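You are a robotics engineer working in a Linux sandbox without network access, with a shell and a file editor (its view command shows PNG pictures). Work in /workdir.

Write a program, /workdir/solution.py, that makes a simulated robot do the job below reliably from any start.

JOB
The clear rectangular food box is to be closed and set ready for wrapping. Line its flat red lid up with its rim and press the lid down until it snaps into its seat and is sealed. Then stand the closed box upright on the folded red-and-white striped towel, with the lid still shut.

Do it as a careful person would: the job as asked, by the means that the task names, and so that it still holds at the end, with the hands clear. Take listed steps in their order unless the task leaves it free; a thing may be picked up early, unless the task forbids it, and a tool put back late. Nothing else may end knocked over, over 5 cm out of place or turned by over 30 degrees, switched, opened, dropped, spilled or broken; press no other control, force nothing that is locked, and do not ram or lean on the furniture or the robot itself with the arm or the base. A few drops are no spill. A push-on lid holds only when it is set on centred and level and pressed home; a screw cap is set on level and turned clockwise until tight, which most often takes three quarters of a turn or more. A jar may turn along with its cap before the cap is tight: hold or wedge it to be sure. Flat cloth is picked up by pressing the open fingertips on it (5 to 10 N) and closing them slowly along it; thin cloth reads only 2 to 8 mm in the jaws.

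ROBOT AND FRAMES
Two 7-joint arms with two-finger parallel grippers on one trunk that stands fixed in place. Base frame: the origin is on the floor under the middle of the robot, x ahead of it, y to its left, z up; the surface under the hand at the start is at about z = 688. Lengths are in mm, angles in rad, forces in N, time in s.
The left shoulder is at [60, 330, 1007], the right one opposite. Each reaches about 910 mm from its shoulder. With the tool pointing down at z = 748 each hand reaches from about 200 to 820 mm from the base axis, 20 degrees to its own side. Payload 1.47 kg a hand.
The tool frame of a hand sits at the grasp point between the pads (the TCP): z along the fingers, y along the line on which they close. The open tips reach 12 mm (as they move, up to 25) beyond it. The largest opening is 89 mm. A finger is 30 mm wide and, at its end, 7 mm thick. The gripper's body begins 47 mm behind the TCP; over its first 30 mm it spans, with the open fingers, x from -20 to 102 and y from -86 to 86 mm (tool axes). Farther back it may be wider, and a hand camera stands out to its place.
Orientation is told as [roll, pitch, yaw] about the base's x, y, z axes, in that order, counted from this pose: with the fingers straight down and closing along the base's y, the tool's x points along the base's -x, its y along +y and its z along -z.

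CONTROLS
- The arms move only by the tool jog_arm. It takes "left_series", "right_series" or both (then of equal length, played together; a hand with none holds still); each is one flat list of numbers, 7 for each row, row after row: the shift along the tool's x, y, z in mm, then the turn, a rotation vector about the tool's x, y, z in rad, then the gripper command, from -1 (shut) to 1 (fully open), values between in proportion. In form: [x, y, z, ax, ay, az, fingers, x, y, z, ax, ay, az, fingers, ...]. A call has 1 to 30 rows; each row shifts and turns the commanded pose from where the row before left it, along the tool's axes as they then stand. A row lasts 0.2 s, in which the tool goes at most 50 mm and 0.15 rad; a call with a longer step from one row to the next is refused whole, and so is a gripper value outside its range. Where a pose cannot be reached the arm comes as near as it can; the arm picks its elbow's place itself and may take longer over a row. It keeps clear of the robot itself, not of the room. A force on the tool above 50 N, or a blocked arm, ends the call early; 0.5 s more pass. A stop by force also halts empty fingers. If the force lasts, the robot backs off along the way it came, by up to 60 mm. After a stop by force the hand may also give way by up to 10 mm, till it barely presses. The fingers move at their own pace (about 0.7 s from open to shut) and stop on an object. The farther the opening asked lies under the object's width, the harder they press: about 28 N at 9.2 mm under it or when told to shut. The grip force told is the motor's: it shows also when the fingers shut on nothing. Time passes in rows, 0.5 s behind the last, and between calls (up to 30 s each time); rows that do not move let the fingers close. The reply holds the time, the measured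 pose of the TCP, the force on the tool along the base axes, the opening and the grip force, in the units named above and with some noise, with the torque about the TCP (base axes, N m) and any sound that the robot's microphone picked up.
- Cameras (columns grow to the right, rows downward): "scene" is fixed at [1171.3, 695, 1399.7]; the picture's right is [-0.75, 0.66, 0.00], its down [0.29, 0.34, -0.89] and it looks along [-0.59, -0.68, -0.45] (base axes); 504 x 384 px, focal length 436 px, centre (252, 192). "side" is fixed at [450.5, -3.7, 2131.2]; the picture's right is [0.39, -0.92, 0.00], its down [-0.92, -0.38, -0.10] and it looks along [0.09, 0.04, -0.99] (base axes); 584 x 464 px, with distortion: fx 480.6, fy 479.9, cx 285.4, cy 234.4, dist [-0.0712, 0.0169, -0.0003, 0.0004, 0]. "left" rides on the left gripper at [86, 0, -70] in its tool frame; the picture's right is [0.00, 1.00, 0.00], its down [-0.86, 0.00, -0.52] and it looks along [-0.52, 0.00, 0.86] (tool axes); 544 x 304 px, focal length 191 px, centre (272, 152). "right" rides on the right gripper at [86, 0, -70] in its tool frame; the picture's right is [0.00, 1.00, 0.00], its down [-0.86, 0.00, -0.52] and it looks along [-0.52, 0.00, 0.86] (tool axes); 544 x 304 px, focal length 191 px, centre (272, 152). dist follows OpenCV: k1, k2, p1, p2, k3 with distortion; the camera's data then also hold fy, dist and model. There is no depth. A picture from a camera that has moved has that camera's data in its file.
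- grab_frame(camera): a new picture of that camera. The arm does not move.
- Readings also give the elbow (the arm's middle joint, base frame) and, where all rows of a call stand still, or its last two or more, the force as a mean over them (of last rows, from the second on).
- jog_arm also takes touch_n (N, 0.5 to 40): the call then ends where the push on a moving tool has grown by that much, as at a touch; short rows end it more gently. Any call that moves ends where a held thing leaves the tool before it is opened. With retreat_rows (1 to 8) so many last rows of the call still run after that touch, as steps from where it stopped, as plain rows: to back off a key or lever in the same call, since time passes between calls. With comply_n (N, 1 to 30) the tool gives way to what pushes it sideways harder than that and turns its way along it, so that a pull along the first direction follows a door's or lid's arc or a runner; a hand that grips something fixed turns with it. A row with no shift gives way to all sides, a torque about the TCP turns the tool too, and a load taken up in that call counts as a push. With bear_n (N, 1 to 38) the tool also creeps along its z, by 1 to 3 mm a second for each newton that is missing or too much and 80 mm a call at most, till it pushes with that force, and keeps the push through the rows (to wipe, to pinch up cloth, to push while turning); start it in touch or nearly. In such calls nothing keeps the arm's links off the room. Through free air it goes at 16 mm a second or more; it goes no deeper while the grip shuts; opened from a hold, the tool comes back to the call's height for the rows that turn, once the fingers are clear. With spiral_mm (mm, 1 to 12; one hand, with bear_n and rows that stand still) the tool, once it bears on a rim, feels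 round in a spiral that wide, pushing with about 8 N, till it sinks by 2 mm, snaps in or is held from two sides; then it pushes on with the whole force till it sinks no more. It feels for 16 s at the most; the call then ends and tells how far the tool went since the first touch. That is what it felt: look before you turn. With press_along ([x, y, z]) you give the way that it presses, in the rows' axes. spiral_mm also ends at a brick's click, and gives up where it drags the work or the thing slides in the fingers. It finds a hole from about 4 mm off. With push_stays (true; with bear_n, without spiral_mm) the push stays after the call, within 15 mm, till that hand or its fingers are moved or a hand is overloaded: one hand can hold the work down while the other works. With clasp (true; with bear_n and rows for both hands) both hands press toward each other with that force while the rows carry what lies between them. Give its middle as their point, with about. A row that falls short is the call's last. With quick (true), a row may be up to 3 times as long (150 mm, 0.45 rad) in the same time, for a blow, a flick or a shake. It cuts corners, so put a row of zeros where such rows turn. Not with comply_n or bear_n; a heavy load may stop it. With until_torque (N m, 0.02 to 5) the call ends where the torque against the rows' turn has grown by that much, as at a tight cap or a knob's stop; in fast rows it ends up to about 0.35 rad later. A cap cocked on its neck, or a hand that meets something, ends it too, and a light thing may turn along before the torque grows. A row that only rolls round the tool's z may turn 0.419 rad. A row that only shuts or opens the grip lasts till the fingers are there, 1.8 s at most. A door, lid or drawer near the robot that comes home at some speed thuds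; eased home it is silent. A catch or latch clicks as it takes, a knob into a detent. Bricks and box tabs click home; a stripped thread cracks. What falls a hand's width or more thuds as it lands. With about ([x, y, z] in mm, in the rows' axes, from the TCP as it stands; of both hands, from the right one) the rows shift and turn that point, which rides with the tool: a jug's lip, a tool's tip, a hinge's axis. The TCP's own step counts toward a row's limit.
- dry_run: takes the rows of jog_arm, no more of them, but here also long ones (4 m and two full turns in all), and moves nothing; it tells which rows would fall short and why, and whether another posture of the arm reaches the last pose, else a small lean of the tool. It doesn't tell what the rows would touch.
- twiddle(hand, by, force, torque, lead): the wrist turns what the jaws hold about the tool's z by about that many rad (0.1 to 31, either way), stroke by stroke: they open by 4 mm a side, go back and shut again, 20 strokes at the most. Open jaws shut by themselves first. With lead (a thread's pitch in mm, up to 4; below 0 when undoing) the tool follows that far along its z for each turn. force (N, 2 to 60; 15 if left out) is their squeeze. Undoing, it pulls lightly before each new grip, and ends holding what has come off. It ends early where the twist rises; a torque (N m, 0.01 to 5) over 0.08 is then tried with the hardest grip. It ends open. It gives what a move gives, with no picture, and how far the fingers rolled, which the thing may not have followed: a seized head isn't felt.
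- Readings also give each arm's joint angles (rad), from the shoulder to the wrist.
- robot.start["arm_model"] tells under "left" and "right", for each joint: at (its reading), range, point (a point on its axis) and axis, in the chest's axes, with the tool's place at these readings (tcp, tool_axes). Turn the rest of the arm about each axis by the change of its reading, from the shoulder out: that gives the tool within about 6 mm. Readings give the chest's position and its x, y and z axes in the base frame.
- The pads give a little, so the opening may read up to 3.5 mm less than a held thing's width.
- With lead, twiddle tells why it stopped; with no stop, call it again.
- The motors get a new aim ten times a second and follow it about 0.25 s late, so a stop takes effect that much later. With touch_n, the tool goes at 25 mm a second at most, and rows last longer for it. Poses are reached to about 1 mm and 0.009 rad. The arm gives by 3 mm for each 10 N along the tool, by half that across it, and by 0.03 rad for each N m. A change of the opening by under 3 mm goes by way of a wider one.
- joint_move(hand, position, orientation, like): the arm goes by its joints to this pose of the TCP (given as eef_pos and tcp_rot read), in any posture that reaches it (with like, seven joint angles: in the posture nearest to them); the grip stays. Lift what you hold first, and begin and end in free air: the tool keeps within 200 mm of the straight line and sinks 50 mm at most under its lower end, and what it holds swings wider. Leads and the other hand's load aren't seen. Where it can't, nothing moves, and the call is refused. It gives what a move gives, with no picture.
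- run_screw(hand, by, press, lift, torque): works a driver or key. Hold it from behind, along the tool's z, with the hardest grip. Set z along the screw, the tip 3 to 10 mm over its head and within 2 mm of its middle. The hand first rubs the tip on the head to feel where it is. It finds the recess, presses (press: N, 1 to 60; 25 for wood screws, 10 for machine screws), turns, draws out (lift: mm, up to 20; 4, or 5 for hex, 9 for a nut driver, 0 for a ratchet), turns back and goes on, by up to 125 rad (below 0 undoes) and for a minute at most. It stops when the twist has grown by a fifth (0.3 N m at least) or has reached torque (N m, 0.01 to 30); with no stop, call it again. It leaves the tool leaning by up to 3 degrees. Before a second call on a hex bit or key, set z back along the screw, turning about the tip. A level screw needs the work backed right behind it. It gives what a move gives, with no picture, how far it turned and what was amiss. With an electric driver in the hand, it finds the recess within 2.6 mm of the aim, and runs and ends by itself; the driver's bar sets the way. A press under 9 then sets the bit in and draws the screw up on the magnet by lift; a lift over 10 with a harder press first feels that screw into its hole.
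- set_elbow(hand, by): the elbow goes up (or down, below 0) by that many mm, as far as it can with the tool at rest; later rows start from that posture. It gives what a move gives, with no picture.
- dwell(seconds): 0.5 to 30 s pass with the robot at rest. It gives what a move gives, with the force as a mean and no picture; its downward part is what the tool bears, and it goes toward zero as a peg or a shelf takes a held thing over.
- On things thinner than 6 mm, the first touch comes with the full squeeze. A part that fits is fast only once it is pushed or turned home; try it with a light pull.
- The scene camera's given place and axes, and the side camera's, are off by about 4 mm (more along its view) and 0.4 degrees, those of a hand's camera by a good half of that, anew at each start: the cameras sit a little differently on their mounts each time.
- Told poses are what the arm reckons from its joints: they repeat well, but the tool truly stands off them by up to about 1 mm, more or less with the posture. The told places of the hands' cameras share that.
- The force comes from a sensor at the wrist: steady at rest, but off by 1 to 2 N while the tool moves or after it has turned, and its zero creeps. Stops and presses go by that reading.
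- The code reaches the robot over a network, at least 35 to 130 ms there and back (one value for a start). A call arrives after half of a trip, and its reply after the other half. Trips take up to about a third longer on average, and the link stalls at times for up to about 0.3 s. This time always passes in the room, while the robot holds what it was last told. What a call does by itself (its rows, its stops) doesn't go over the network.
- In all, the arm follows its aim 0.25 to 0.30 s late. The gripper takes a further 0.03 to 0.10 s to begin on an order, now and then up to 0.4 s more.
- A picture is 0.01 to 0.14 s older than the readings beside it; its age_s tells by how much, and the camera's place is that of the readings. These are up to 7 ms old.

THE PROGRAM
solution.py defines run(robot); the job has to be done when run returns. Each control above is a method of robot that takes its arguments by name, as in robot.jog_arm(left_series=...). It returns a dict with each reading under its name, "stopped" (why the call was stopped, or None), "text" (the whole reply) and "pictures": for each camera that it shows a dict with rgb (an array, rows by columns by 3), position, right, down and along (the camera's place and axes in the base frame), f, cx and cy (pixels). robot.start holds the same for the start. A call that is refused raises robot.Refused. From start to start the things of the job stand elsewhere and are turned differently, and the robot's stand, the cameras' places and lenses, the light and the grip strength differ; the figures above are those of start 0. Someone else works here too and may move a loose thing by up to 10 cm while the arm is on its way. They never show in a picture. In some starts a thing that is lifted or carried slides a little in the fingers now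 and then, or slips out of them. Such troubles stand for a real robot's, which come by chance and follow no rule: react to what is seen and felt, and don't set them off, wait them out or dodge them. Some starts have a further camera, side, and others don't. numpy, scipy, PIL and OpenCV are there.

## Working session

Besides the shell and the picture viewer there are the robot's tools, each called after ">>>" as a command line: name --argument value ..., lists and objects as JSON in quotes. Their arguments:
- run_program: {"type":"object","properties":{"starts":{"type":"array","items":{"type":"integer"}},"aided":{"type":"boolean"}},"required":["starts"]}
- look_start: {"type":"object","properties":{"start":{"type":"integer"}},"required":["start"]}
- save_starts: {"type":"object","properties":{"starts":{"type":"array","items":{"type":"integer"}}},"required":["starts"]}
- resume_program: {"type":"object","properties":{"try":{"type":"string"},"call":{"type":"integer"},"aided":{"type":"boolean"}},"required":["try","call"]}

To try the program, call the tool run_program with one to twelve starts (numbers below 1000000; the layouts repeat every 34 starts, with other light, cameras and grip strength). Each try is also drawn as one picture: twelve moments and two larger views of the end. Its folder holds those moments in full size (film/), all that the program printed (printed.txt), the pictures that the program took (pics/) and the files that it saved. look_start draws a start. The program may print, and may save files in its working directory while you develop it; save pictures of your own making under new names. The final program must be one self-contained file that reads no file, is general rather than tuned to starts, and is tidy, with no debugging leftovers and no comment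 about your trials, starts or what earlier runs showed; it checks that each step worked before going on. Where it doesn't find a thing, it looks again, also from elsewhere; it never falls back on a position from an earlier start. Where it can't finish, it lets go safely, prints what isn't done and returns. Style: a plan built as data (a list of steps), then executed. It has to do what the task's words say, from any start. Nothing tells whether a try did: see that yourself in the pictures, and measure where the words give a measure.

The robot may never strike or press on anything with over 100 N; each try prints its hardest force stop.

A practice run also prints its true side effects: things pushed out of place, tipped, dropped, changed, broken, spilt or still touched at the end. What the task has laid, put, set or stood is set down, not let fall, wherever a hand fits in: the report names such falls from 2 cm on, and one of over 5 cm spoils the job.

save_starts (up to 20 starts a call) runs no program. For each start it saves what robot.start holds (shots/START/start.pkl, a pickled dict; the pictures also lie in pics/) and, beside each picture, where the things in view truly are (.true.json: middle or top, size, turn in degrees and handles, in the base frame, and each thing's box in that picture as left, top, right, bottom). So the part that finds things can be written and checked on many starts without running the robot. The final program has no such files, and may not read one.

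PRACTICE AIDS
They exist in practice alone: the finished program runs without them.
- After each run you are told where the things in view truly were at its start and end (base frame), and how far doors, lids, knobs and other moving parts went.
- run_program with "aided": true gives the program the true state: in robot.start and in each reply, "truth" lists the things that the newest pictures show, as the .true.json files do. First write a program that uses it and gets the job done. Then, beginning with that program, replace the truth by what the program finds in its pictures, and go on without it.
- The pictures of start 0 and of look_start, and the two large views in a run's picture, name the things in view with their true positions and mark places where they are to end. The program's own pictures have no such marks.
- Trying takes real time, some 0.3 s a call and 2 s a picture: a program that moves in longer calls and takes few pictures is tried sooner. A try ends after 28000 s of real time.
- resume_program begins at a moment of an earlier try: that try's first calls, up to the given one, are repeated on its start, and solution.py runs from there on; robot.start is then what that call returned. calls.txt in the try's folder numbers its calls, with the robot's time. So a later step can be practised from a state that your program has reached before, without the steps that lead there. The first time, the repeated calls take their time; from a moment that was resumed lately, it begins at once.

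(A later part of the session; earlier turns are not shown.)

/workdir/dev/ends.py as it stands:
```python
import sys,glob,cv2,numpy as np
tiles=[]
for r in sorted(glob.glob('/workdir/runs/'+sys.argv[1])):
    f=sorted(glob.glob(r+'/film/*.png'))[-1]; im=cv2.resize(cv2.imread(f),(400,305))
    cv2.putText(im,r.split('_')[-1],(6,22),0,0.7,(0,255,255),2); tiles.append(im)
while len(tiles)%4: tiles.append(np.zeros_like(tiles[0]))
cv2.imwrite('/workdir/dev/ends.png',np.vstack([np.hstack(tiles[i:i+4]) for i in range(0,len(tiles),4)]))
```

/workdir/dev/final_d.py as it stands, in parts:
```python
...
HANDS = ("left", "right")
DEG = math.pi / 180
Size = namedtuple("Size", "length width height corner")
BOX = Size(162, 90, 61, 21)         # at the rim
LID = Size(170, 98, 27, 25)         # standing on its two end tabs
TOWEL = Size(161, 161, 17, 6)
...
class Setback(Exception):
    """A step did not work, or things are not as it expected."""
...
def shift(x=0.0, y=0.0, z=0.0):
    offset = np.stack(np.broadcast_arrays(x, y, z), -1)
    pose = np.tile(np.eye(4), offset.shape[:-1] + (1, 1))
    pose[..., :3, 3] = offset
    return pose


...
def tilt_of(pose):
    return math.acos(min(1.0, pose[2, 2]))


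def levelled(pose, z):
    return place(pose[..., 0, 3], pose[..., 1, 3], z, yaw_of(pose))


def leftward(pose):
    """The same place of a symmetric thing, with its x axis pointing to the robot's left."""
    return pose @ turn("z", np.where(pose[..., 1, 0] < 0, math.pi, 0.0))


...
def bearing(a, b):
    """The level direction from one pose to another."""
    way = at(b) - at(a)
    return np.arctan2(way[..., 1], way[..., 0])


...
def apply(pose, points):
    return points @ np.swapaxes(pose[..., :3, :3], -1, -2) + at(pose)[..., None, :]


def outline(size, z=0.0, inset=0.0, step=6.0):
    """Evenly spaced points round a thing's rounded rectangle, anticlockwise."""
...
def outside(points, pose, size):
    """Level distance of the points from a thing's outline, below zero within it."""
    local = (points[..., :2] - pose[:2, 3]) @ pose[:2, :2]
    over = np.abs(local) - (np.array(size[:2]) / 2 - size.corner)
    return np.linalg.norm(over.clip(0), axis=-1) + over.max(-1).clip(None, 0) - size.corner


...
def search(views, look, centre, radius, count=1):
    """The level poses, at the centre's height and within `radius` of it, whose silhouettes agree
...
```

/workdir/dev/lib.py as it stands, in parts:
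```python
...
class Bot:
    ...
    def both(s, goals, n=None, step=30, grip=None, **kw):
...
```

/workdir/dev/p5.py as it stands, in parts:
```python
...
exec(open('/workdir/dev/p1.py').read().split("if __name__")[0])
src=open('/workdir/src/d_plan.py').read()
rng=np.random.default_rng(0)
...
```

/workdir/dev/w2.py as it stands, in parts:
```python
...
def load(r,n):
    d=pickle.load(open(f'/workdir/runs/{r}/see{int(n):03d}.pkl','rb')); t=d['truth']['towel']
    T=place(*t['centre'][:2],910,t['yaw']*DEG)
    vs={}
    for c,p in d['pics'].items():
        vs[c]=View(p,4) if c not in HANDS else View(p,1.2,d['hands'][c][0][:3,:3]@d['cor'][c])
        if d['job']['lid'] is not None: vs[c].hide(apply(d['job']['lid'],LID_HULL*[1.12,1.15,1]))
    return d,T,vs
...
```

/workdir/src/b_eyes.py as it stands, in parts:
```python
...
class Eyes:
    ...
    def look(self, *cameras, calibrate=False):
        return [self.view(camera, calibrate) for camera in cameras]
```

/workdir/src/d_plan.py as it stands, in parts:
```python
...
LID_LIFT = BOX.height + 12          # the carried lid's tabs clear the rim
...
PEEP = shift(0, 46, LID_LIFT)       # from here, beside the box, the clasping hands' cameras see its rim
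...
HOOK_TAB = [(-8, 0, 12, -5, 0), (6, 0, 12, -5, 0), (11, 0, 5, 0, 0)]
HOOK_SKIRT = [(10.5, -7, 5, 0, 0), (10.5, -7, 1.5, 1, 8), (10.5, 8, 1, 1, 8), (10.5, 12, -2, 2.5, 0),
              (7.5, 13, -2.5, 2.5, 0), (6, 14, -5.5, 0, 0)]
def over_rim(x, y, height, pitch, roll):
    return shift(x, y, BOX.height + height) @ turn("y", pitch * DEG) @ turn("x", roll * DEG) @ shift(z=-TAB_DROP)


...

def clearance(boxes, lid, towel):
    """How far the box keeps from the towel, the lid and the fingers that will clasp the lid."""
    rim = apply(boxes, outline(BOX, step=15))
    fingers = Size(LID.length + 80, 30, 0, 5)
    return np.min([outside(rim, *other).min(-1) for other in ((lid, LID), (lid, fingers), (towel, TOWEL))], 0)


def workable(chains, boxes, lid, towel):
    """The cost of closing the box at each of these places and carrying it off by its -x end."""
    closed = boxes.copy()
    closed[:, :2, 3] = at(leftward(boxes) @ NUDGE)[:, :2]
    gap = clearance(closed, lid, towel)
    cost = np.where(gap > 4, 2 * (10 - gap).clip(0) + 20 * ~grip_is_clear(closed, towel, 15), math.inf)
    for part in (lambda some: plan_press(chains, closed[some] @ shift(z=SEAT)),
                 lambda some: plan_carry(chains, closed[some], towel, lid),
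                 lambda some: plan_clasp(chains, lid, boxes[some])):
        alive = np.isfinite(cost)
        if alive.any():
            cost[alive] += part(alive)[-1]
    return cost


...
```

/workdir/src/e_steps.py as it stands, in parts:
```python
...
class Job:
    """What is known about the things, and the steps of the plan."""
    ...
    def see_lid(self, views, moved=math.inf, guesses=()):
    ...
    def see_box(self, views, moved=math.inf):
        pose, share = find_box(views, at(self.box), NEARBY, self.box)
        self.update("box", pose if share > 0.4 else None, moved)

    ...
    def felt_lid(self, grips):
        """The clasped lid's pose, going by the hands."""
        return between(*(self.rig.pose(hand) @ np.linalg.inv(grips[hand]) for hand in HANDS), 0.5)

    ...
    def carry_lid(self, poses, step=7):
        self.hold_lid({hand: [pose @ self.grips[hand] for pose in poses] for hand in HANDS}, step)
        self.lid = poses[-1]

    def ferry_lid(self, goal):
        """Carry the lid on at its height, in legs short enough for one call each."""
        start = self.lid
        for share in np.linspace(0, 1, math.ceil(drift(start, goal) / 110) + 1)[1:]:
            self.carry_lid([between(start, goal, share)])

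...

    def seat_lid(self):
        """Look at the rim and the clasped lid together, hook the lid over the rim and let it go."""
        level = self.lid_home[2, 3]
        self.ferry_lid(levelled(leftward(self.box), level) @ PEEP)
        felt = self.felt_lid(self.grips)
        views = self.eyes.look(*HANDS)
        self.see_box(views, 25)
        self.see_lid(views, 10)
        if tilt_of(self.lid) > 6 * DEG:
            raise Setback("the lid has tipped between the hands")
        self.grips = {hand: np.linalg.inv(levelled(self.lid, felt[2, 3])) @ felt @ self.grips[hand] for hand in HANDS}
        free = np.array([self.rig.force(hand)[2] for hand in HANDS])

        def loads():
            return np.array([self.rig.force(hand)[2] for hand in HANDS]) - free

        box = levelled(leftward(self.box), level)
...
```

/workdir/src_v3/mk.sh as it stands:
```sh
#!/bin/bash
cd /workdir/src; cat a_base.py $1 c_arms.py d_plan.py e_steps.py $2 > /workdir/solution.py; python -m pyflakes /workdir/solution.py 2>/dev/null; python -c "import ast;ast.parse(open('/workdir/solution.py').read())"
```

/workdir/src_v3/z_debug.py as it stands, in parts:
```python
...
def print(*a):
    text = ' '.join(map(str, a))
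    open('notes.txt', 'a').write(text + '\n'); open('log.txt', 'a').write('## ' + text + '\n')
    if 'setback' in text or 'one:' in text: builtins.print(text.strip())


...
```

>>> run_program --starts '[545116,470181,44027,744817,86819,852173,622119,638742,879486,975718,912058,349864]'

```text
start 545116: the program ran to its end; ended at 189 s after 132 calls; force stops 0; side effects: none; picture: runs/047_start545116/film.png
truly, at the start (base frame, mm): food box middle [828.0, -288.0, 940.0], turned 67.0 degrees; folded tea towel middle [774.0, 121.0, 918.0], turned -8.0 degrees; lid middle [587.0, -21.0, 928.0], turned -135.0 degrees
truly, at the end (base frame, mm): food box middle [772.0, 119.0, 957.0], turned 112.0 degrees; folded tea towel middle [774.0, 121.0, 918.0], turned -8.0 degrees
truly, parts that move: wide unit top drawer slides from 0 (shut) to 420 (open) mm: 0 at the start, 0 to 0 on the way, 0 at the end; outlet test button slides from 0 (shut) to 3 (open) mm: -0 at the start, -0 to -0 on the way, -0 at the end
   0.0 s  find the lid, the box and the towel
   5.5 s  look at the lid from close by
  13.6 s  slide the box to where both arms reach
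          setback: the box is 67 mm from where it was
  28.7 s  find the lid, the box and the towel
  30.6 s  look at the lid from close by
  39.3 s  slide the box to where both arms reach
  67.5 s  pick up the lid
  85.6 s  line the lid up with the rim
 116.7 s  press the lid home
 133.9 s  pick up the closed box
 155.5 s  stand the box on the towel
 173.3 s  clear the hands and check the result
Done: the closed box stands on the towel.

start 470181: the program ran to its end; ended at 152 s after 112 calls; force stops 0; side effects: none; picture: runs/047_start470181/film.png
truly, at the start (base frame, mm): food box middle [716.0, -109.0, 940.0], turned 125.0 degrees; folded tea towel middle [913.0, 274.0, 918.0], turned -36.0 degrees; lid middle [516.0, -21.0, 928.0], turned -135.0 degrees
truly, at the end (base frame, mm): food box middle [907.0, 275.0, 957.0], turned 136.0 degrees; folded tea towel middle [913.0, 274.0, 918.0], turned -36.0 degrees
truly, parts that move: wide unit top drawer slides from 0 (shut) to 420 (open) mm: 0 at the start, 0 to 0 on the way, 0 at the end; dial turns from 0 (shut) to 355 (open) degrees: 0 at the start, 0 to 0 on the way, 0 at the end; kettle switch turns from 0 (shut) to 14 (open) degrees: 0 at the start, 0 to 0 on the way, 0 at the end
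   0.0 s  find the lid, the box and the towel
   5.6 s  look at the lid from close by
  13.7 s  slide the box to where both arms reach
  36.6 s  pick up the lid
  53.3 s  line the lid up with the rim
  82.4 s  press the lid home
  97.5 s  pick up the closed box
 119.8 s  stand the box on the towel
 138.5 s  clear the hands and check the result
Done: the closed box stands on the towel.

start 44027: the program ran to its end; ended at 154 s after 116 calls; force stops 0; side effects: none; picture: runs/047_start44027/film.png
truly, at the start (base frame, mm): food box middle [762.0, -364.0, 940.0], turned 132.0 degrees; folded tea towel middle [793.0, 106.0, 918.0], turned 122.0 degrees; lid middle [516.0, -92.0, 928.0], turned -135.0 degrees
truly, at the end (base frame, mm): food box middle [788.0, 111.0, 957.0], turned 116.0 degrees; folded tea towel middle [793.0, 106.0, 918.0], turned 122.0 degrees
truly, parts that move: wide unit top drawer slides from 0 (shut) to 420 (open) mm: 0 at the start, 0 to 0 on the way, 0 at the end
   0.0 s  find the lid, the box and the towel
   5.4 s  look at the lid from close by
  13.0 s  slide the box to where both arms reach
  39.0 s  pick up the lid
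  54.9 s  line the lid up with the rim
  84.9 s  press the lid home
  99.5 s  pick up the closed box
 120.0 s  stand the box on the towel
 136.5 s  clear the hands and check the result
Done: the closed box stands on the towel.

start 744817: the program ran to its end; ended at 241 s after 167 calls; force stops 0; side effects: none; picture: runs/047_start744817/film.png
truly, at the start (base frame, mm): food box middle [624.0, -224.0, 940.0], turned 0.0 degrees; folded tea towel middle [663.0, 104.0, 918.0], turned 114.0 degrees; lid middle [481.0, -56.0, 928.0], turned -135.0 degrees
truly, at the end (base frame, mm): food box middle [660.0, 103.0, 957.0], turned -64.0 degrees; folded tea towel middle [663.0, 104.0, 918.0], turned 114.0 degrees; lid middle [660.0, 103.0, 986.0], turned -64.0 degrees
truly, parts that move: wide unit top drawer slides from 0 (shut) to 420 (open) mm: 0 at the start, 0 to 0 on the way, 0 at the end
   0.0 s  find the lid, the box and the towel
   5.7 s  look at the lid from close by
  13.9 s  slide the box to where both arms reach
  39.6 s  pick up the lid
  56.7 s  line the lid up with the rim
          setback: the box is 81 mm from where it was
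  91.7 s  find the lid, the box and the towel
  93.7 s  look at the lid from close by
  98.4 s  slide the box to where both arms reach
 120.5 s  pick up the lid
 137.6 s  line the lid up with the rim
 168.4 s  press the lid home
 183.6 s  pick up the closed box
 205.3 s  stand the box on the towel
 222.7 s  clear the hands and check the result
Done: the closed box stands on the towel.

start 86819: the program ran to its end; ended at 169 s after 124 calls; force stops 0; side effects: none; picture: runs/047_start86819/film.png
truly, at the start (base frame, mm): food box middle [786.0, -269.0, 940.0], turned -174.0 degrees; folded tea towel middle [760.0, 186.0, 918.0], turned 53.0 degrees; lid middle [516.0, -21.0, 928.0], turned -135.0 degrees
truly, at the end (base frame, mm): food box middle [756.0, 183.0, 957.0], turned 116.0 degrees; folded tea towel middle [760.0, 186.0, 918.0], turned 53.0 degrees
truly, parts that move: wide unit top drawer slides from 0 (shut) to 420 (open) mm: 0 at the start, 0 to 0 on the way, 0 at the end
   0.0 s  find the lid, the box and the towel
   5.4 s  look at the lid from close by
  12.0 s  slide the box to where both arms reach
  36.4 s  pick up the lid
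  54.4 s  line the lid up with the rim
  83.2 s  press the lid home
  98.0 s  pick up the closed box
 119.2 s  stand the box on the towel
 136.2 s  clear the hands and check the result
          setback: it found no way there; nothing moved
 144.6 s  find the lid, the box and the towel
 148.9 s  look at the lid from close by
 153.1 s  clear the hands and check the result
Done: the closed box stands on the towel.

start 852173: the program ran to its end; ended at 153 s after 117 calls; force stops 0; side effects: none; picture: runs/047_start852173/film.png
truly, at the start (base frame, mm): food box middle [762.0, -364.0, 940.0], turned 132.0 degrees; folded tea towel middle [793.0, 106.0, 918.0], turned 122.0 degrees; spray head middle [264.0, -896.0, 1159.0], slid to -0.0 (shut 0.0, open 70.0); tap spout middle [357.0, -990.0, 1256.0], turned to -0.0 degrees (shut 0.0, open 75.0); steel pot middle [278.0, -730.0, 764.0], turned -135.0 degrees; lid middle [516.0, -92.0, 928.0], turned -135.0 degrees; mug middle [410.0, -716.0, 772.0], turned -94.0 degrees; mug middle [425.0, -567.0, 772.0], turned -16.0 degrees; wooden cup middle [355.0, -624.0, 751.0], turned -115.0 degrees; tall cut glass middle [531.0, -687.0, 785.0], turned -123.0 degrees; mug middle [492.0, -771.0, 772.0], turned -37.0 degrees; short glass middle [473.0, -626.0, 754.0], turned -105.0 degrees
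truly, at the end (base frame, mm): food box middle [788.0, 103.0, 957.0], turned 117.0 degrees; folded tea towel middle [793.0, 106.0, 918.0], turned 122.0 degrees
truly, parts that move: spray head slides from 0 (shut) to 70 (open) mm: -0 at the start, -0 to -0 on the way, -0 at the end; tap spout turns from 0 (shut) to 75 (open) degrees: -0 at the start, -0 to -0 on the way, -0 at the end; wide unit top drawer slides from 0 (shut) to 420 (open) mm: 0 at the start, 0 to 0 on the way, 0 at the end
   0.0 s  find the lid, the box and the towel
   5.4 s  look at the lid from close by
  10.6 s  slide the box to where both arms reach
  36.4 s  pick up the lid
  53.8 s  line the lid up with the rim
  84.1 s  press the lid home
  99.9 s  pick up the closed box
 119.5 s  stand the box on the towel
 135.9 s  clear the hands and check the result
Done: the closed box stands on the towel.

start 622119: the program ran to its end; ended at 242 s after 168 calls; force stops 0; side effects: none; picture: runs/047_start622119/film.png
truly, at the start (base frame, mm): food box middle [639.0, -199.0, 940.0], turned 129.0 degrees; folded tea towel middle [782.0, 201.0, 918.0], turned -146.0 degrees; spray boost button middle [252.0, -812.0, 1164.0], slid to -0.0 (shut 0.0, open 2.0); spray head middle [264.0, -825.0, 1159.0], slid to -0.0 (shut 0.0, open 70.0); tap spout middle [357.0, -920.0, 1256.0], turned to -0.0 degrees (shut 0.0, open 75.0); lid middle [516.0, -21.0, 928.0], turned -135.0 degrees; soap pump middle [693.0, -762.0, 1092.0], slid to -0.0 (shut 0.0, open 13.0); steel pot middle [278.0, -659.0, 764.0], turned -135.0 degrees; mug middle [410.0, -645.0, 772.0], turned -94.0 degrees; tall cut glass middle [531.0, -616.0, 785.0], turned -123.0 degrees; mug middle [425.0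, -497.0, 772.0], turned -16.0 degrees; mug middle [492.0, -700.0, 772.0], turned -37.0 degrees; wooden cup middle [355.0, -553.0, 751.0], turned -115.0 degrees; tap lever middle [361.0, -1034.0, 1049.0], turned to 0.0 degrees (shut 0.0, open 32.0); hand soap bottle middle [696.0, -762.0, 992.0], turned -123.0 degrees; short glass middle [473.0, -555.0, 754.0], turned -105.0 degrees
truly, at the end (base frame, mm): food box middle [780.0, 200.0, 957.0], turned 117.0 degrees; folded tea towel middle [782.0, 201.0, 918.0], turned -146.0 degrees
truly, parts that move: spray boost button slides from 0 (shut) to 2 (open) mm: -0 at the start, -0 to -0 on the way, -0 at the end; spray head slides from 0 (shut) to 70 (open) mm: -0 at the start, -0 to -0 on the way, -0 at the end; tap spout turns from 0 (shut) to 75 (open) degrees: -0 at the start, -0 to -0 on the way, -0 at the end; soap pump slides from 0 (shut) to 13 (open) mm: -0 at the start, -0 to -0 on the way, -0 at the end; tap lever turns from 0 (shut) to 32 (open) degrees: 0 at the start, 0 to 0 on the way, 0 at the end; wide unit top drawer slides from 0 (shut) to 420 (open) mm: 0 at the start, 0 to 0 on the way, 0 at the end
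   0.0 s  find the lid, the box and the towel
   5.6 s  look at the lid from close by
  12.3 s  slide the box to where both arms reach
  35.6 s  pick up the lid
  54.3 s  line the lid up with the rim
          setback: the box is not to be seen
  89.9 s  find the lid, the box and the towel
  91.8 s  look at the lid from close by
  96.5 s  slide the box to where both arms reach
 118.5 s  pick up the lid
 137.8 s  line the lid up with the rim
 168.9 s  press the lid home
 184.5 s  pick up the closed box
 206.1 s  stand the box on the towel
 225.0 s  clear the hands and check the result
Done: the closed box stands on the towel.

start 638742: the program ran to its end; ended at 147 s after 114 calls; force stops 0; side effects: none; picture: runs/047_start638742/film.png
truly, at the start (base frame, mm): food box middle [881.0, -277.0, 940.0], turned -120.0 degrees; folded tea towel middle [843.0, 217.0, 918.0], turned 105.0 degrees; lid middle [552.0, -56.0, 928.0], turned -135.0 degrees
truly, at the end (base frame, mm): food box middle [837.0, 217.0, 957.0], turned -62.0 degrees; folded tea towel middle [843.0, 217.0, 918.0], turned 105.0 degrees
truly, parts that move: wide unit top drawer slides from 0 (shut) to 420 (open) mm: 0 at the start, 0 to 0 on the way, 0 at the end; spray bottle trigger turns from 0 (shut) to 20 (open) degrees: -0 at the start, -0 to -0 on the way, -0 at the end
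   0.0 s  find the lid, the box and the towel
   5.4 s  look at the lid from close by
  12.8 s  slide the box to where both arms reach
  36.5 s  pick up the lid
  53.5 s  line the lid up with the rim
  81.8 s  press the lid home
  96.1 s  pick up the closed box
 116.7 s  stand the box on the towel
 132.6 s  clear the hands and check the result
Done: the closed box stands on the towel.

start 879486: the program ran to its end; ended at 226 s after 169 calls; force stops 0; side effects: none; picture: runs/047_start879486/film.png
truly, at the start (base frame, mm): food box middle [711.0, -297.0, 940.0], turned -113.0 degrees; folded tea towel middle [757.0, 125.0, 918.0], turned 105.0 degrees; spray boost button middle [287.0, -847.0, 1164.0], slid to -0.0 (shut 0.0, open 2.0); spray head middle [299.0, -860.0, 1159.0], slid to -0.0 (shut 0.0, open 70.0); tap spout middle [392.0, -955.0, 1256.0], turned to -0.0 degrees (shut 0.0, open 75.0); lid middle [552.0, -56.0, 928.0], turned -135.0 degrees; steel pot middle [313.0, -695.0, 764.0], turned -135.0 degrees; mug middle [445.0, -681.0, 772.0], turned -94.0 degrees
truly, at the end (base frame, mm): food box middle [748.0, 126.0, 957.0], turned -63.0 degrees; folded tea towel middle [757.0, 125.0, 918.0], turned 105.0 degrees
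truly, parts that move: spray boost button slides from 0 (shut) to 2 (open) mm: -0 at the start, -0 to -0 on the way, -0 at the end; spray head slides from 0 (shut) to 70 (open) mm: -0 at the start, -0 to -0 on the way, -0 at the end; tap spout turns from 0 (shut) to 75 (open) degrees: -0 at the start, -0 to -0 on the way, -0 at the end; wide unit top drawer slides from 0 (shut) to 420 (open) mm: 0 at the start, 0 to 0 on the way, 0 at the end
   0.0 s  find the lid, the box and the towel
   5.6 s  look at the lid from close by
  12.7 s  slide the box to where both arms reach
  34.0 s  pick up the lid
  49.6 s  line the lid up with the rim
          setback: the box is 69 mm from where it was
  83.9 s  find the lid, the box and the towel
  85.7 s  look at the lid from close by
  90.2 s  slide the box to where both arms reach
 111.0 s  pick up the lid
 128.2 s  line the lid up with the rim
 157.8 s  press the lid home
 173.2 s  pick up the closed box
 193.3 s  stand the box on the towel
 208.8 s  clear the hands and check the result
Done: the closed box stands on the towel.

start 975718: the program ran to its end; ended at 147 s after 113 calls; force stops 0; side effects: none; picture: runs/047_start975718/film.png
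truly, at the start (base frame, mm): food box middle [779.0, -193.0, 940.0], turned 108.0 degrees; folded tea towel middle [756.0, 81.0, 918.0], turned 130.0 degrees; lid middle [552.0, -56.0, 928.0], turned -135.0 degrees
truly, at the end (base frame, mm): food box middle [757.0, 79.0, 957.0], turned 111.0 degrees; folded tea towel middle [756.0, 81.0, 918.0], turned 130.0 degrees
truly, parts that move: wide unit top drawer slides from 0 (shut) to 420 (open) mm: 0 at the start, 0 to 0 on the way, 0 at the end
   0.0 s  find the lid, the box and the towel
   5.5 s  look at the lid from close by
  13.2 s  slide the box to where both arms reach
  31.4 s  pick up the lid
  49.0 s  line the lid up with the rim
  77.5 s  press the lid home
  92.4 s  pick up the closed box
 112.8 s  stand the box on the towel
 128.0 s  clear the hands and check the result
Done: the closed box stands on the towel.

start 912058: the program ran to its end; ended at 149 s after 116 calls; force stops 0; side effects: none; picture: runs/047_start912058/film.png
truly, at the start (base frame, mm): food box middle [711.0, -297.0, 940.0], turned -113.0 degrees; folded tea towel middle [757.0, 125.0, 918.0], turned 105.0 degrees; spray head middle [299.0, -860.0, 1159.0], slid to -0.0 (shut 0.0, open 70.0); tap spout middle [392.0, -955.0, 1256.0], turned to -0.0 degrees (shut 0.0, open 75.0); lid middle [552.0, -56.0, 928.0], turned -135.0 degrees; steel pot middle [313.0, -695.0, 764.0], turned -135.0 degrees; mug middle [445.0, -681.0, 772.0], turned -94.0 degrees; wooden cup middle [390.0, -588.0, 751.0], turned -115.0 degrees; mug middle [460.0, -532.0, 772.0], turned -16.0 degrees; tap lever middle [396.0, -1069.0, 1049.0], turned to 0.0 degrees (shut 0.0, open 32.0); mug middle [528.0, -735.0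, 772.0], turned -37.0 degrees; tall cut glass middle [566.0, -651.0, 785.0], turned -123.0 degrees
truly, at the end (base frame, mm): food box middle [757.0, 128.0, 957.0], turned -63.0 degrees; folded tea towel middle [757.0, 125.0, 918.0], turned 105.0 degrees
truly, parts that move: spray head slides from 0 (shut) to 70 (open) mm: -0 at the start, -0 to -0 on the way, -0 at the end; tap spout turns from 0 (shut) to 75 (open) degrees: -0 at the start, -0 to -0 on the way, -0 at the end; tap lever turns from 0 (shut) to 32 (open) degrees: 0 at the start, 0 to 0 on the way, 0 at the end; wide unit top drawer slides from 0 (shut) to 420 (open) mm: 0 at the start, 0 to 0 on the way, 0 at the end
   0.0 s  find the lid, the box and the towel
   5.4 s  look at the lid from close by
  13.3 s  slide the box to where both arms reach
  35.2 s  pick up the lid
  52.1 s  line the lid up with the rim
  81.7 s  press the lid home
  96.4 s  pick up the closed box
 117.1 s  stand the box on the towel
 132.2 s  clear the hands and check the result
Done: the closed box stands on the towel.

start 349864: the program ran to its end; ended at 148 s after 112 calls; force stops 0; side effects: none; picture: runs/047_start349864/film.png
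truly, at the start (base frame, mm): food box middle [548.0, 251.0, 940.0], turned 28.0 degrees; folded tea towel middle [365.0, 595.0, 918.0], turned 153.0 degrees; spray head middle [720.0, -447.0, 1159.0], slid to -0.0 (shut 0.0, open 70.0); steel pot middle [612.0, -320.0, 764.0], turned -90.0 degrees; lid middle [330.0, 300.0, 928.0], turned -90.0 degrees; tap spout middle [852.0, -448.0, 1256.0], turned to -0.0 degrees (shut 0.0, open 75.0); mug middle [696.0, -217.0, 772.0], turned -49.0 degrees; tumbler middle [585.0, 515.0, 956.0], turned -90.0 degrees; wooden cup middle [592.0, -190.0, 751.0], turned -70.0 degrees; mug middle [601.0, -101.0, 772.0], turned 29.0 degrees; mug middle [588.0, 625.0, 965.0], turned -150.0 degrees; mug middle [793.0, -197.0, 772.0], turned 8.0 degrees; short glass middle [677.0, -108.0, 754.0], turned -60.0 degrees; sink grid middle [681.0, -450.0, 703.0], turned -90.0 degrees; tall cut glass middle [761.0, -111.0, 785.0], turned -78.0 degrees; tap lever middle [936.0, -526.0, 1049.0], turned to 0.0 degrees (shut 0.0, open 32.0)
truly, at the end (base frame, mm): food box middle [365.0, 592.0, 957.0], turned 102.0 degrees; folded tea towel middle [365.0, 595.0, 918.0], turned 154.0 degrees; spray head middle [720.0, -447.0, 1159.0], slid to -0.0 (shut 0.0, open 70.0); lid middle [365.0, 592.0, 986.0], turned -78.0 degrees; tumbler middle [585.0, 515.0, 956.0], turned -90.0 degrees
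truly, parts that move: spray head slides from 0 (shut) to 70 (open) mm: -0 at the start, -0 to -0 on the way, -0 at the end; tap spout turns from 0 (shut) to 75 (open) degrees: -0 at the start, -0 to -0 on the way, -0 at the end; tap lever turns from 0 (shut) to 32 (open) degrees: 0 at the start, 0 to 0 on the way, 0 at the end; wide unit top drawer slides from 0 (shut) to 420 (open) mm: 0 at the start, 0 to 0 on the way, 0 at the end
   0.0 s  find the lid, the box and the towel
   5.4 s  look at the lid from close by
  10.9 s  slide the box to where both arms reach
  35.7 s  pick up the lid
  52.4 s  line the lid up with the rim
  78.5 s  press the lid home
  93.9 s  pick up the closed box
 114.6 s  stand the box on the towel
 131.6 s  clear the hands and check the result
Done: the closed box stands on the towel.
```

```bash
cd /workdir && python dev/ends.py '047_*' && tail -25 runs/047_start86819/calls.txt | cut -c1-260
```

```text
99 133.0 s jog_arm
100 135.0 s jog_arm
101 136.2 s jog_arm
102 136.3 s grab_frame
103 137.4 s jog_arm
104 138.3 s jog_arm
105 144.6 s joint_move
106 148.9 s jog_arm
107 149.0 s grab_frame
108 149.1 s grab_frame
109 149.3 s grab_frame
110 149.3 s grab_frame
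111 153.1 s jog_arm
112 153.2 s grab_frame
113 154.9 s jog_arm
114 158.7 s jog_arm
115 161.8 s jog_arm
116 161.8 s grab_frame
117 162.0 s grab_frame
118 162.1 s grab_frame
119 162.2 s grab_frame
120 162.3 s grab_frame
121 164.0 s jog_arm
122 164.8 s jog_arm
123 168.6 s jog_arm
```

View /workdir/dev/ends.png

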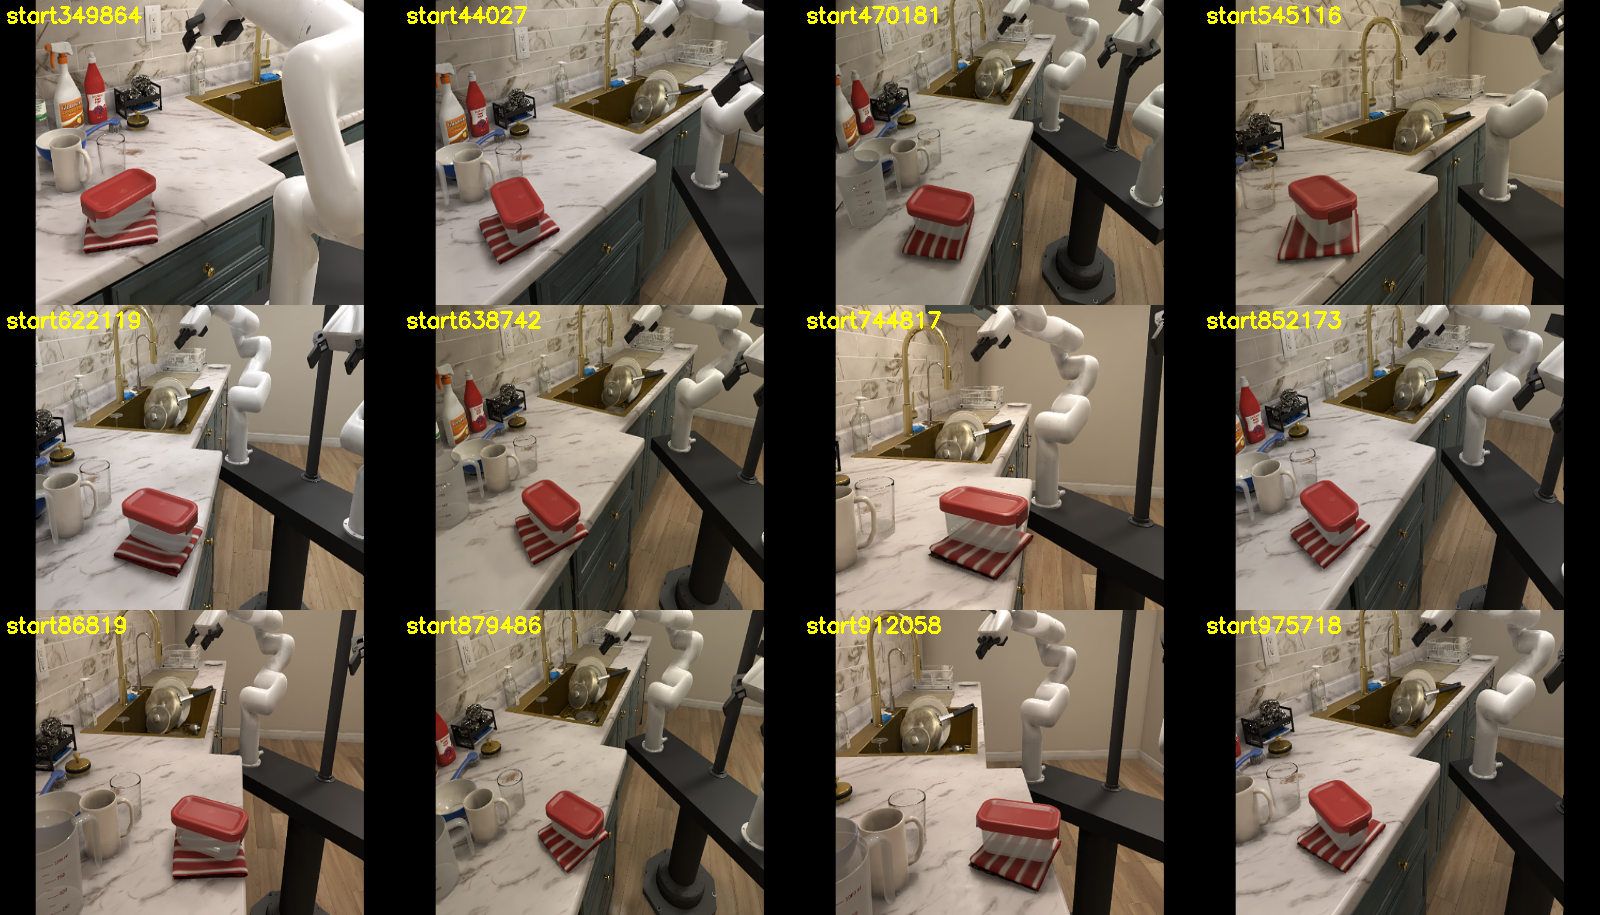

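```bash
cd /workdir/runs && for d in *; do f=$d/notes.txt; [ -f $f ] || f=$d/printed.txt; [ -f $f ] || continue; grep -E "^ *[0-9]+\.[0-9] s|setback" $f | awk -v d=$d '/setback/{ if ($0 ~ /box is [0-9]+ mm|box is not to be seen|lid is [0-9]+ mm|lid is not to be seen/) print d, "|", prev, "|", $0} {prev=$0}'; done | sed 's/  */ /g' | cut -c1-150
```

```text
021_start3 | 5.5 s slide the box to where both arms reach | setback: the box is 92 mm from where it was
023_start0 | 5.4 s slide the box to where both arms reach | setback: the box is 59 mm from where it was
023_start18 | 5.4 s slide the box to where both arms reach | setback: the box is 56 mm from where it was
024_start11 | 5.5 s slide the box to where both arms reach | setback: the box is 62 mm from where it was
024_start13 | 47.1 s line the lid up with the rim | setback: the box is 87 mm from where it was
024_start5 | 91.8 s press the lid home | setback: the lid is 237 mm from where it was
028_start7 | 5.4 s slide the box to where both arms reach | setback: the box is 73 mm from where it was
029_start3 | 51.8 s line the lid up with the rim | setback: the box is 90 mm from where it was
030_start35 | 55.4 s line the lid up with the rim | setback: the box is 79 mm from where it was
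030_start41 | 13.0 s slide the box to where both arms reach | setback: the box is not to be seen
030_start42 | 116.8 s stand the box on the towel | setback: the lid is not to be seen
030_start43 | 53.0 s line the lid up with the rim | setback: the box is 83 mm from where it was
030_start45 | 10.9 s slide the box to where both arms reach | setback: the box is 60 mm from where it was
031_start1 | 16.1 s slide the box to where both arms reach | setback: the box is 70 mm from where it was
031_start4 | 212.2 s stand the box on the towel | setback: the lid is not to be seen
031_start9 | 64.3 s line the lid up with the rim | setback: the box is 99 mm from where it was
032_start6 | 54.6 s line the lid up with the rim | setback: the box is 82 mm from where it was
033_start6 | 56.6 s line the lid up with the rim | setback: the box is not to be seen
033_start9 | 12.9 s slide the box to where both arms reach | setback: the box is not to be seen
034_start13 | 12.5 s slide the box to where both arms reach | setback: the box is not to be seen
035_start113 | 13.0 s slide the box to where both arms reach | setback: the box is 87 mm from where it was
035_start49 | 14.1 s slide the box to where both arms reach | setback: the box is 77 mm from where it was
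035_start51 | 14.4 s slide the box to where both arms reach | setback: the box is 98 mm from where it was
035_start53 | 13.7 s slide the box to where both arms reach | setback: the box is 89 mm from where it was
035_start72 | 54.3 s line the lid up with the rim | setback: the box is not to be seen
035_start79 | 12.7 s slide the box to where both arms reach | setback: the box is 82 mm from where it was
036_start147 | 12.9 s slide the box to where both arms reach | setback: the box is 64 mm from where it was
037_start24 | 14.0 s slide the box to where both arms reach | setback: the box is 91 mm from where it was
037_start28 | 14.0 s slide the box to where both arms reach | setback: the box is 80 mm from where it was
037_start31 | 14.0 s slide the box to where both arms reach | setback: the box is 97 mm from where it was
038_start20507 | 54.7 s line the lid up with the rim | setback: the box is not to be seen
038_start33 | 13.5 s slide the box to where both arms reach | setback: the box is 100 mm from where it was
038_start456789 | 13.5 s slide the box to where both arms reach | setback: the box is 99 mm from where it was
040_start215 | 11.0 s slide the box to where both arms reach | setback: the box is 77 mm from where it was
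041_start200630 | 12.5 s slide the box to where both arms reach | setback: the box is 62 mm from where it was
041_start869157 | 13.8 s slide the box to where both arms reach | setback: the box is 87 mm from where it was
041_start885370 | 12.9 s slide the box to where both arms reach | setback: the box is 67 mm from where it was
042_start131863 | 12.3 s slide the box to where both arms reach | setback: the box is 63 mm from where it was
042_start500378 | 13.9 s slide the box to where both arms reach | setback: the box is not to be seen
042_start813035 | 13.6 s slide the box to where both arms reach | setback: the box is 75 mm from where it was
042_start81897 | 13.2 s slide the box to where both arms reach | setback: the box is 53 mm from where it was
043_start105 | 11.8 s slide the box to where both arms reach | setback: the box is not to be seen
043_start169681 | 12.9 s slide the box to where both arms reach | setback: the box is 99 mm from where it was
043_start181 | 11.4 s slide the box to where both arms reach | setback: the box is 71 mm from where it was
043_start91557 | 54.0 s line the lid up with the rim | setback: the box is 85 mm from where it was
044_start106 | 23.1 s slide the box to where both arms reach | setback: the box is 69 mm from where it was
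044_start169681 | 13.5 s slide the box to where both arms reach | setback: the box is 93 mm from where it was
044_start181 | 11.7 s slide the box to where both arms reach | setback: the box is not to be seen
045_start120 | 52.8 s slide the box to where both arms reach | setback: the box is 100 mm from where it was
045_start381426 | 51.4 s slide the box to where both arms reach | setback: the box is 86 mm from where it was
046_start114 | 14.6 s slide the box to where both arms reach | setback: the box is 43 mm from where it was
046_start120 | setback: the box is not in the jaws | setback while letting go: the lid is not to be seen
046_start500378 | 14.9 s slide the box to where both arms reach | setback: the box is 37 mm from where it was
047_start545116 | 13.6 s slide the box to where both arms reach | setback: the box is 67 mm from where it was
047_start622119 | 54.3 s line the lid up with the rim | setback: the box is not to be seen
047_start744817 | 56.7 s line the lid up with the rim | setback: the box is 81 mm from where it was
047_start879486 | 49.6 s line the lid up with the rim | setback: the box is 69 mm from where it was
```

```bash
cd /workdir/runs && python - <<'E'
import re,ast,glob,os,numpy as np
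for d in ['024_start13','029_start3','030_start35','030_start43','031_start9','032_start6','033_start6','035_start72','043_start91557','045_start120','045_start381426']:
    f=d+'/log.txt'
    if not os.path.exists(f): print(d,'no log'); continue
    last=None; head=None; lid=None
    for line in open(f):
        if re.match(r'\d+ t=',line): head=line.strip()[:70]
        if line.strip().startswith('truth'):
            try: t=ast.literal_eval(line.strip()[6:])
            except Exception: continue
            t={k[0]:k for k in t}
            if 'lid' in t: lid=t['lid']
            b=t.get('food b')
            if b:
                if last and np.hypot(b[1][0]-last[1][0],b[1][1]-last[1][1])>28 and not re.search('slide_box>move|stand|drop',head):
                    print(d,head,'| box',last[1:3],'->',b[1:3],'lid',lid[1:3] if lid else None)
                last=b
E
```

```text
024_start13 29 t=36.2 jog_arm lift_lid>clasp_lid>travel>move {'right_series': 12} | box ([587.0, -177.0, 940.0], 90.0) -> ([533.0, -245.0, 940.0], 90.0) lid ([481.0, -56.0, 928.0], -135.0)
029_start3 35 t=55.2 jog_arm ferry_lid>carry_lid>hold_lid>clasp {'left_series': 1 | box ([451.0, 324.0, 940.0], 90.0) -> ([528.0, 276.0, 940.0], 90.0) lid ([406.0, 322.0, 1002.0], -88.0)
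030_start35 25 t=45.8 jog_arm lift_lid>clasp_lid>travel>move {'right_series': 12} | box ([648.0, -114.0, 940.0], -90.0) -> ([691.0, -179.0, 940.0], -90.0) lid ([516.0, -21.0, 928.0], -135.0)
030_start43 35 t=55.6 jog_arm ferry_lid>carry_lid>hold_lid>clasp {'left_series': 1 | box ([619.0, -146.0, 940.0], 100.0) -> ([670.0, -210.0, 940.0], 100.0) lid ([540.0, -66.0, 1002.0], -116.0)
031_start9 25 t=53.7 jog_arm lift_lid>clasp_lid>travel>move {'right_series': 12} | box ([618.0, -144.0, 940.0], 101.0) -> ([661.0, -233.0, 940.0], 101.0) lid ([516.0, -21.0, 928.0], -135.0)
032_start6 23 t=44.6 jog_arm lift_lid>clasp_lid>travel>move {'right_series': 12} | box ([639.0, -127.0, 940.0], 100.0) -> ([679.0, -201.0, 940.0], 101.0) lid ([516.0, -21.0, 928.0], -135.0)
033_start6 35 t=59.0 jog_arm ferry_lid>carry_lid>hold_lid>clasp {'left_series': 9 | box ([639.0, -127.0, 940.0], 100.0) -> ([577.0, -156.0, 940.0], 100.0) lid ([547.0, -59.0, 1002.0], -116.0)
035_start72 35 t=57.7 jog_arm ferry_lid>carry_lid>hold_lid>clasp {'left_series': 1 | box ([456.0, 270.0, 940.0], 90.0) -> ([476.0, 359.0, 940.0], 89.0) lid ([409.0, 270.0, 1002.0], -88.0)
043_start91557 34 t=56.8 jog_arm ferry_lid>carry_lid>hold_lid>clasp {'left_series': 1 | box ([654.0, -105.0, 940.0], 90.0) -> ([730.0, -141.0, 940.0], 90.0) lid ([566.0, -64.0, 1002.0], -112.0)
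045_start120 27 t=61.7 jog_arm slide_box>pinch_rim>travel>move {'right_series': 12} | box ([881.0, -277.0, 940.0], -120.0) -> ([821.0, -198.0, 940.0], -120.0) lid ([552.0, -56.0, 928.0], -135.0)
045_start381426 27 t=60.7 jog_arm slide_box>pinch_rim>travel>move {'right_series': 12} | box ([768.0, -191.0, 940.0], -69.0) -> ([797.0, -271.0, 940.0], -69.0) lid ([516.0, -21.0, 928.0], -135.0)
```

```bash
cd /workdir && rm -rf src_v4 && cp -r src src_v4 && python - <<'E'
import re
p='src/d_plan.py'; s=open(p).read()
old=s[s.index('def clearance('):s.index('def workable(')]
new='''def gap_to_lid(boxes, lid):
    """How far the box keeps from the lid and from the fingers that clasp the lid."""
    rim = apply(boxes, outline(BOX, step=15))
    return np.min([outside(rim, lid, size).min(-1) for size in (LID, Size(LID.length + 80, 30, 0, 5))], 0)


def clearance(boxes, lid, towel):
    return np.minimum(gap_to_lid(boxes, lid), outside(apply(boxes, outline(BOX, step=15)), towel, TOWEL).min(-1))


'''
s=s.replace(old,new); open(p,'w').write(s)
p='src/e_steps.py'; s=open(p).read()
old=s[s.index('    def seat_lid(self):'):s.index('        if tilt_of(self.lid) > 6 * DEG:')]
new='''    def bring_lid(self):
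        """Carry the lid to beside the box, and return views that show both. If the box has been moved,
        it is followed only onto the lid's own place, where the lid cannot be put down again."""
        for _ in range(3):
            box = self.box
            self.ferry_lid(levelled(leftward(box), self.lid_home[2, 3]) @ PEEP)
            views = self.eyes.look(*HANDS)
            with contextlib.suppress(Setback):
                self.see_box(views, 25)
                return views
            self.box = box
            self.ferry_lid(self.lid_home @ shift(z=LID_LIFT))
            self.see_box(views + self.eyes.look(*HANDS, *self.eyes.fixed))
            if gap_to_lid(self.box, self.lid_home) > 6:
                break
        raise Setback("the box is no longer where it was put")

    def seat_lid(self):
        """Look at the rim and the clasped lid together, hook the lid over the rim and let it go."""
        level = self.lid_home[2, 3]
        views = self.bring_lid()
        felt = self.felt_lid(self.grips)
        self.see_lid(views, 10)
'''
s=s.replace(old,new); open(p,'w').write(s)
E
cat > src/z_fault3.py <<'E'

_bring = Job.bring_lid
def _shifted(self):
    if getattr(self, 'shifted', False):
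        return _bring(self)
    self.shifted = True
    _bring(self)
    old = self.box
    k = int(self.rig.robot.start['left_eef_pos'][0] * 10) % 6
    turn_, dist = [(0, 95), (35, 80), (-35, 80), (0, 55), (60, 95), (-55, 90)][k]
    box = levelled(leftward(self.box), self.lid_home[2, 3])
    self.carry_lid([box @ over_rim(-8, 0, 22, -5, 0)])
    self.carry_lid([box @ over_rim(*point) for point in HOOK_TAB], 2)
    for first in (0, 3):
        self.carry_lid([box @ over_rim(*point) for point in HOOK_SKIRT[first:first + 3]], 2)
    a = bearing(box, self.lid_home) + turn_ * DEG
    self.ferry_lid(shift(dist * math.cos(a) - (self.lid - box)[0, 3], dist * math.sin(a) - (self.lid - box)[1, 3]) @ self.lid)
    self.carry_lid([levelled(self.lid, self.lid_home[2, 3] + LID_LIFT)])
    print('setback injected: box shifted', turn_, dist)
    self.box = old
    return _bring(self)
Job.bring_lid = _shifted
E
src/mk.sh b_eyes.py "z_debug.py z_fault3.py"; python - <<'E'
import pickle,glob
for s in range(0,40):
    try: d=pickle.load(open('/workdir/shots/%d/start.pkl'%s,'rb'))
    except Exception as e: continue
    print(s,int(d['left_eef_pos'][0]*10)%6,end=' | ')
E
```

```text
0 0 | 1 0 | 2 2 | 3 4 | 4 2 | 5 0 | 6 5 | 7 4 | 8 4 | 9 3 | 10 0 | 11 4 | 12 0 | 13 3 | 14 1 | 15 0 | 16 0 | 17 1 | 18 0 | 19 0 | 20 3 | 21 0 | 22 5 | 23 5 | 24 1 | 25 4 | 26 3 | 27 3 | 28 5 | 29 2 | 30 4 | 31 2 | 32 4 | 33 4 | 
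```

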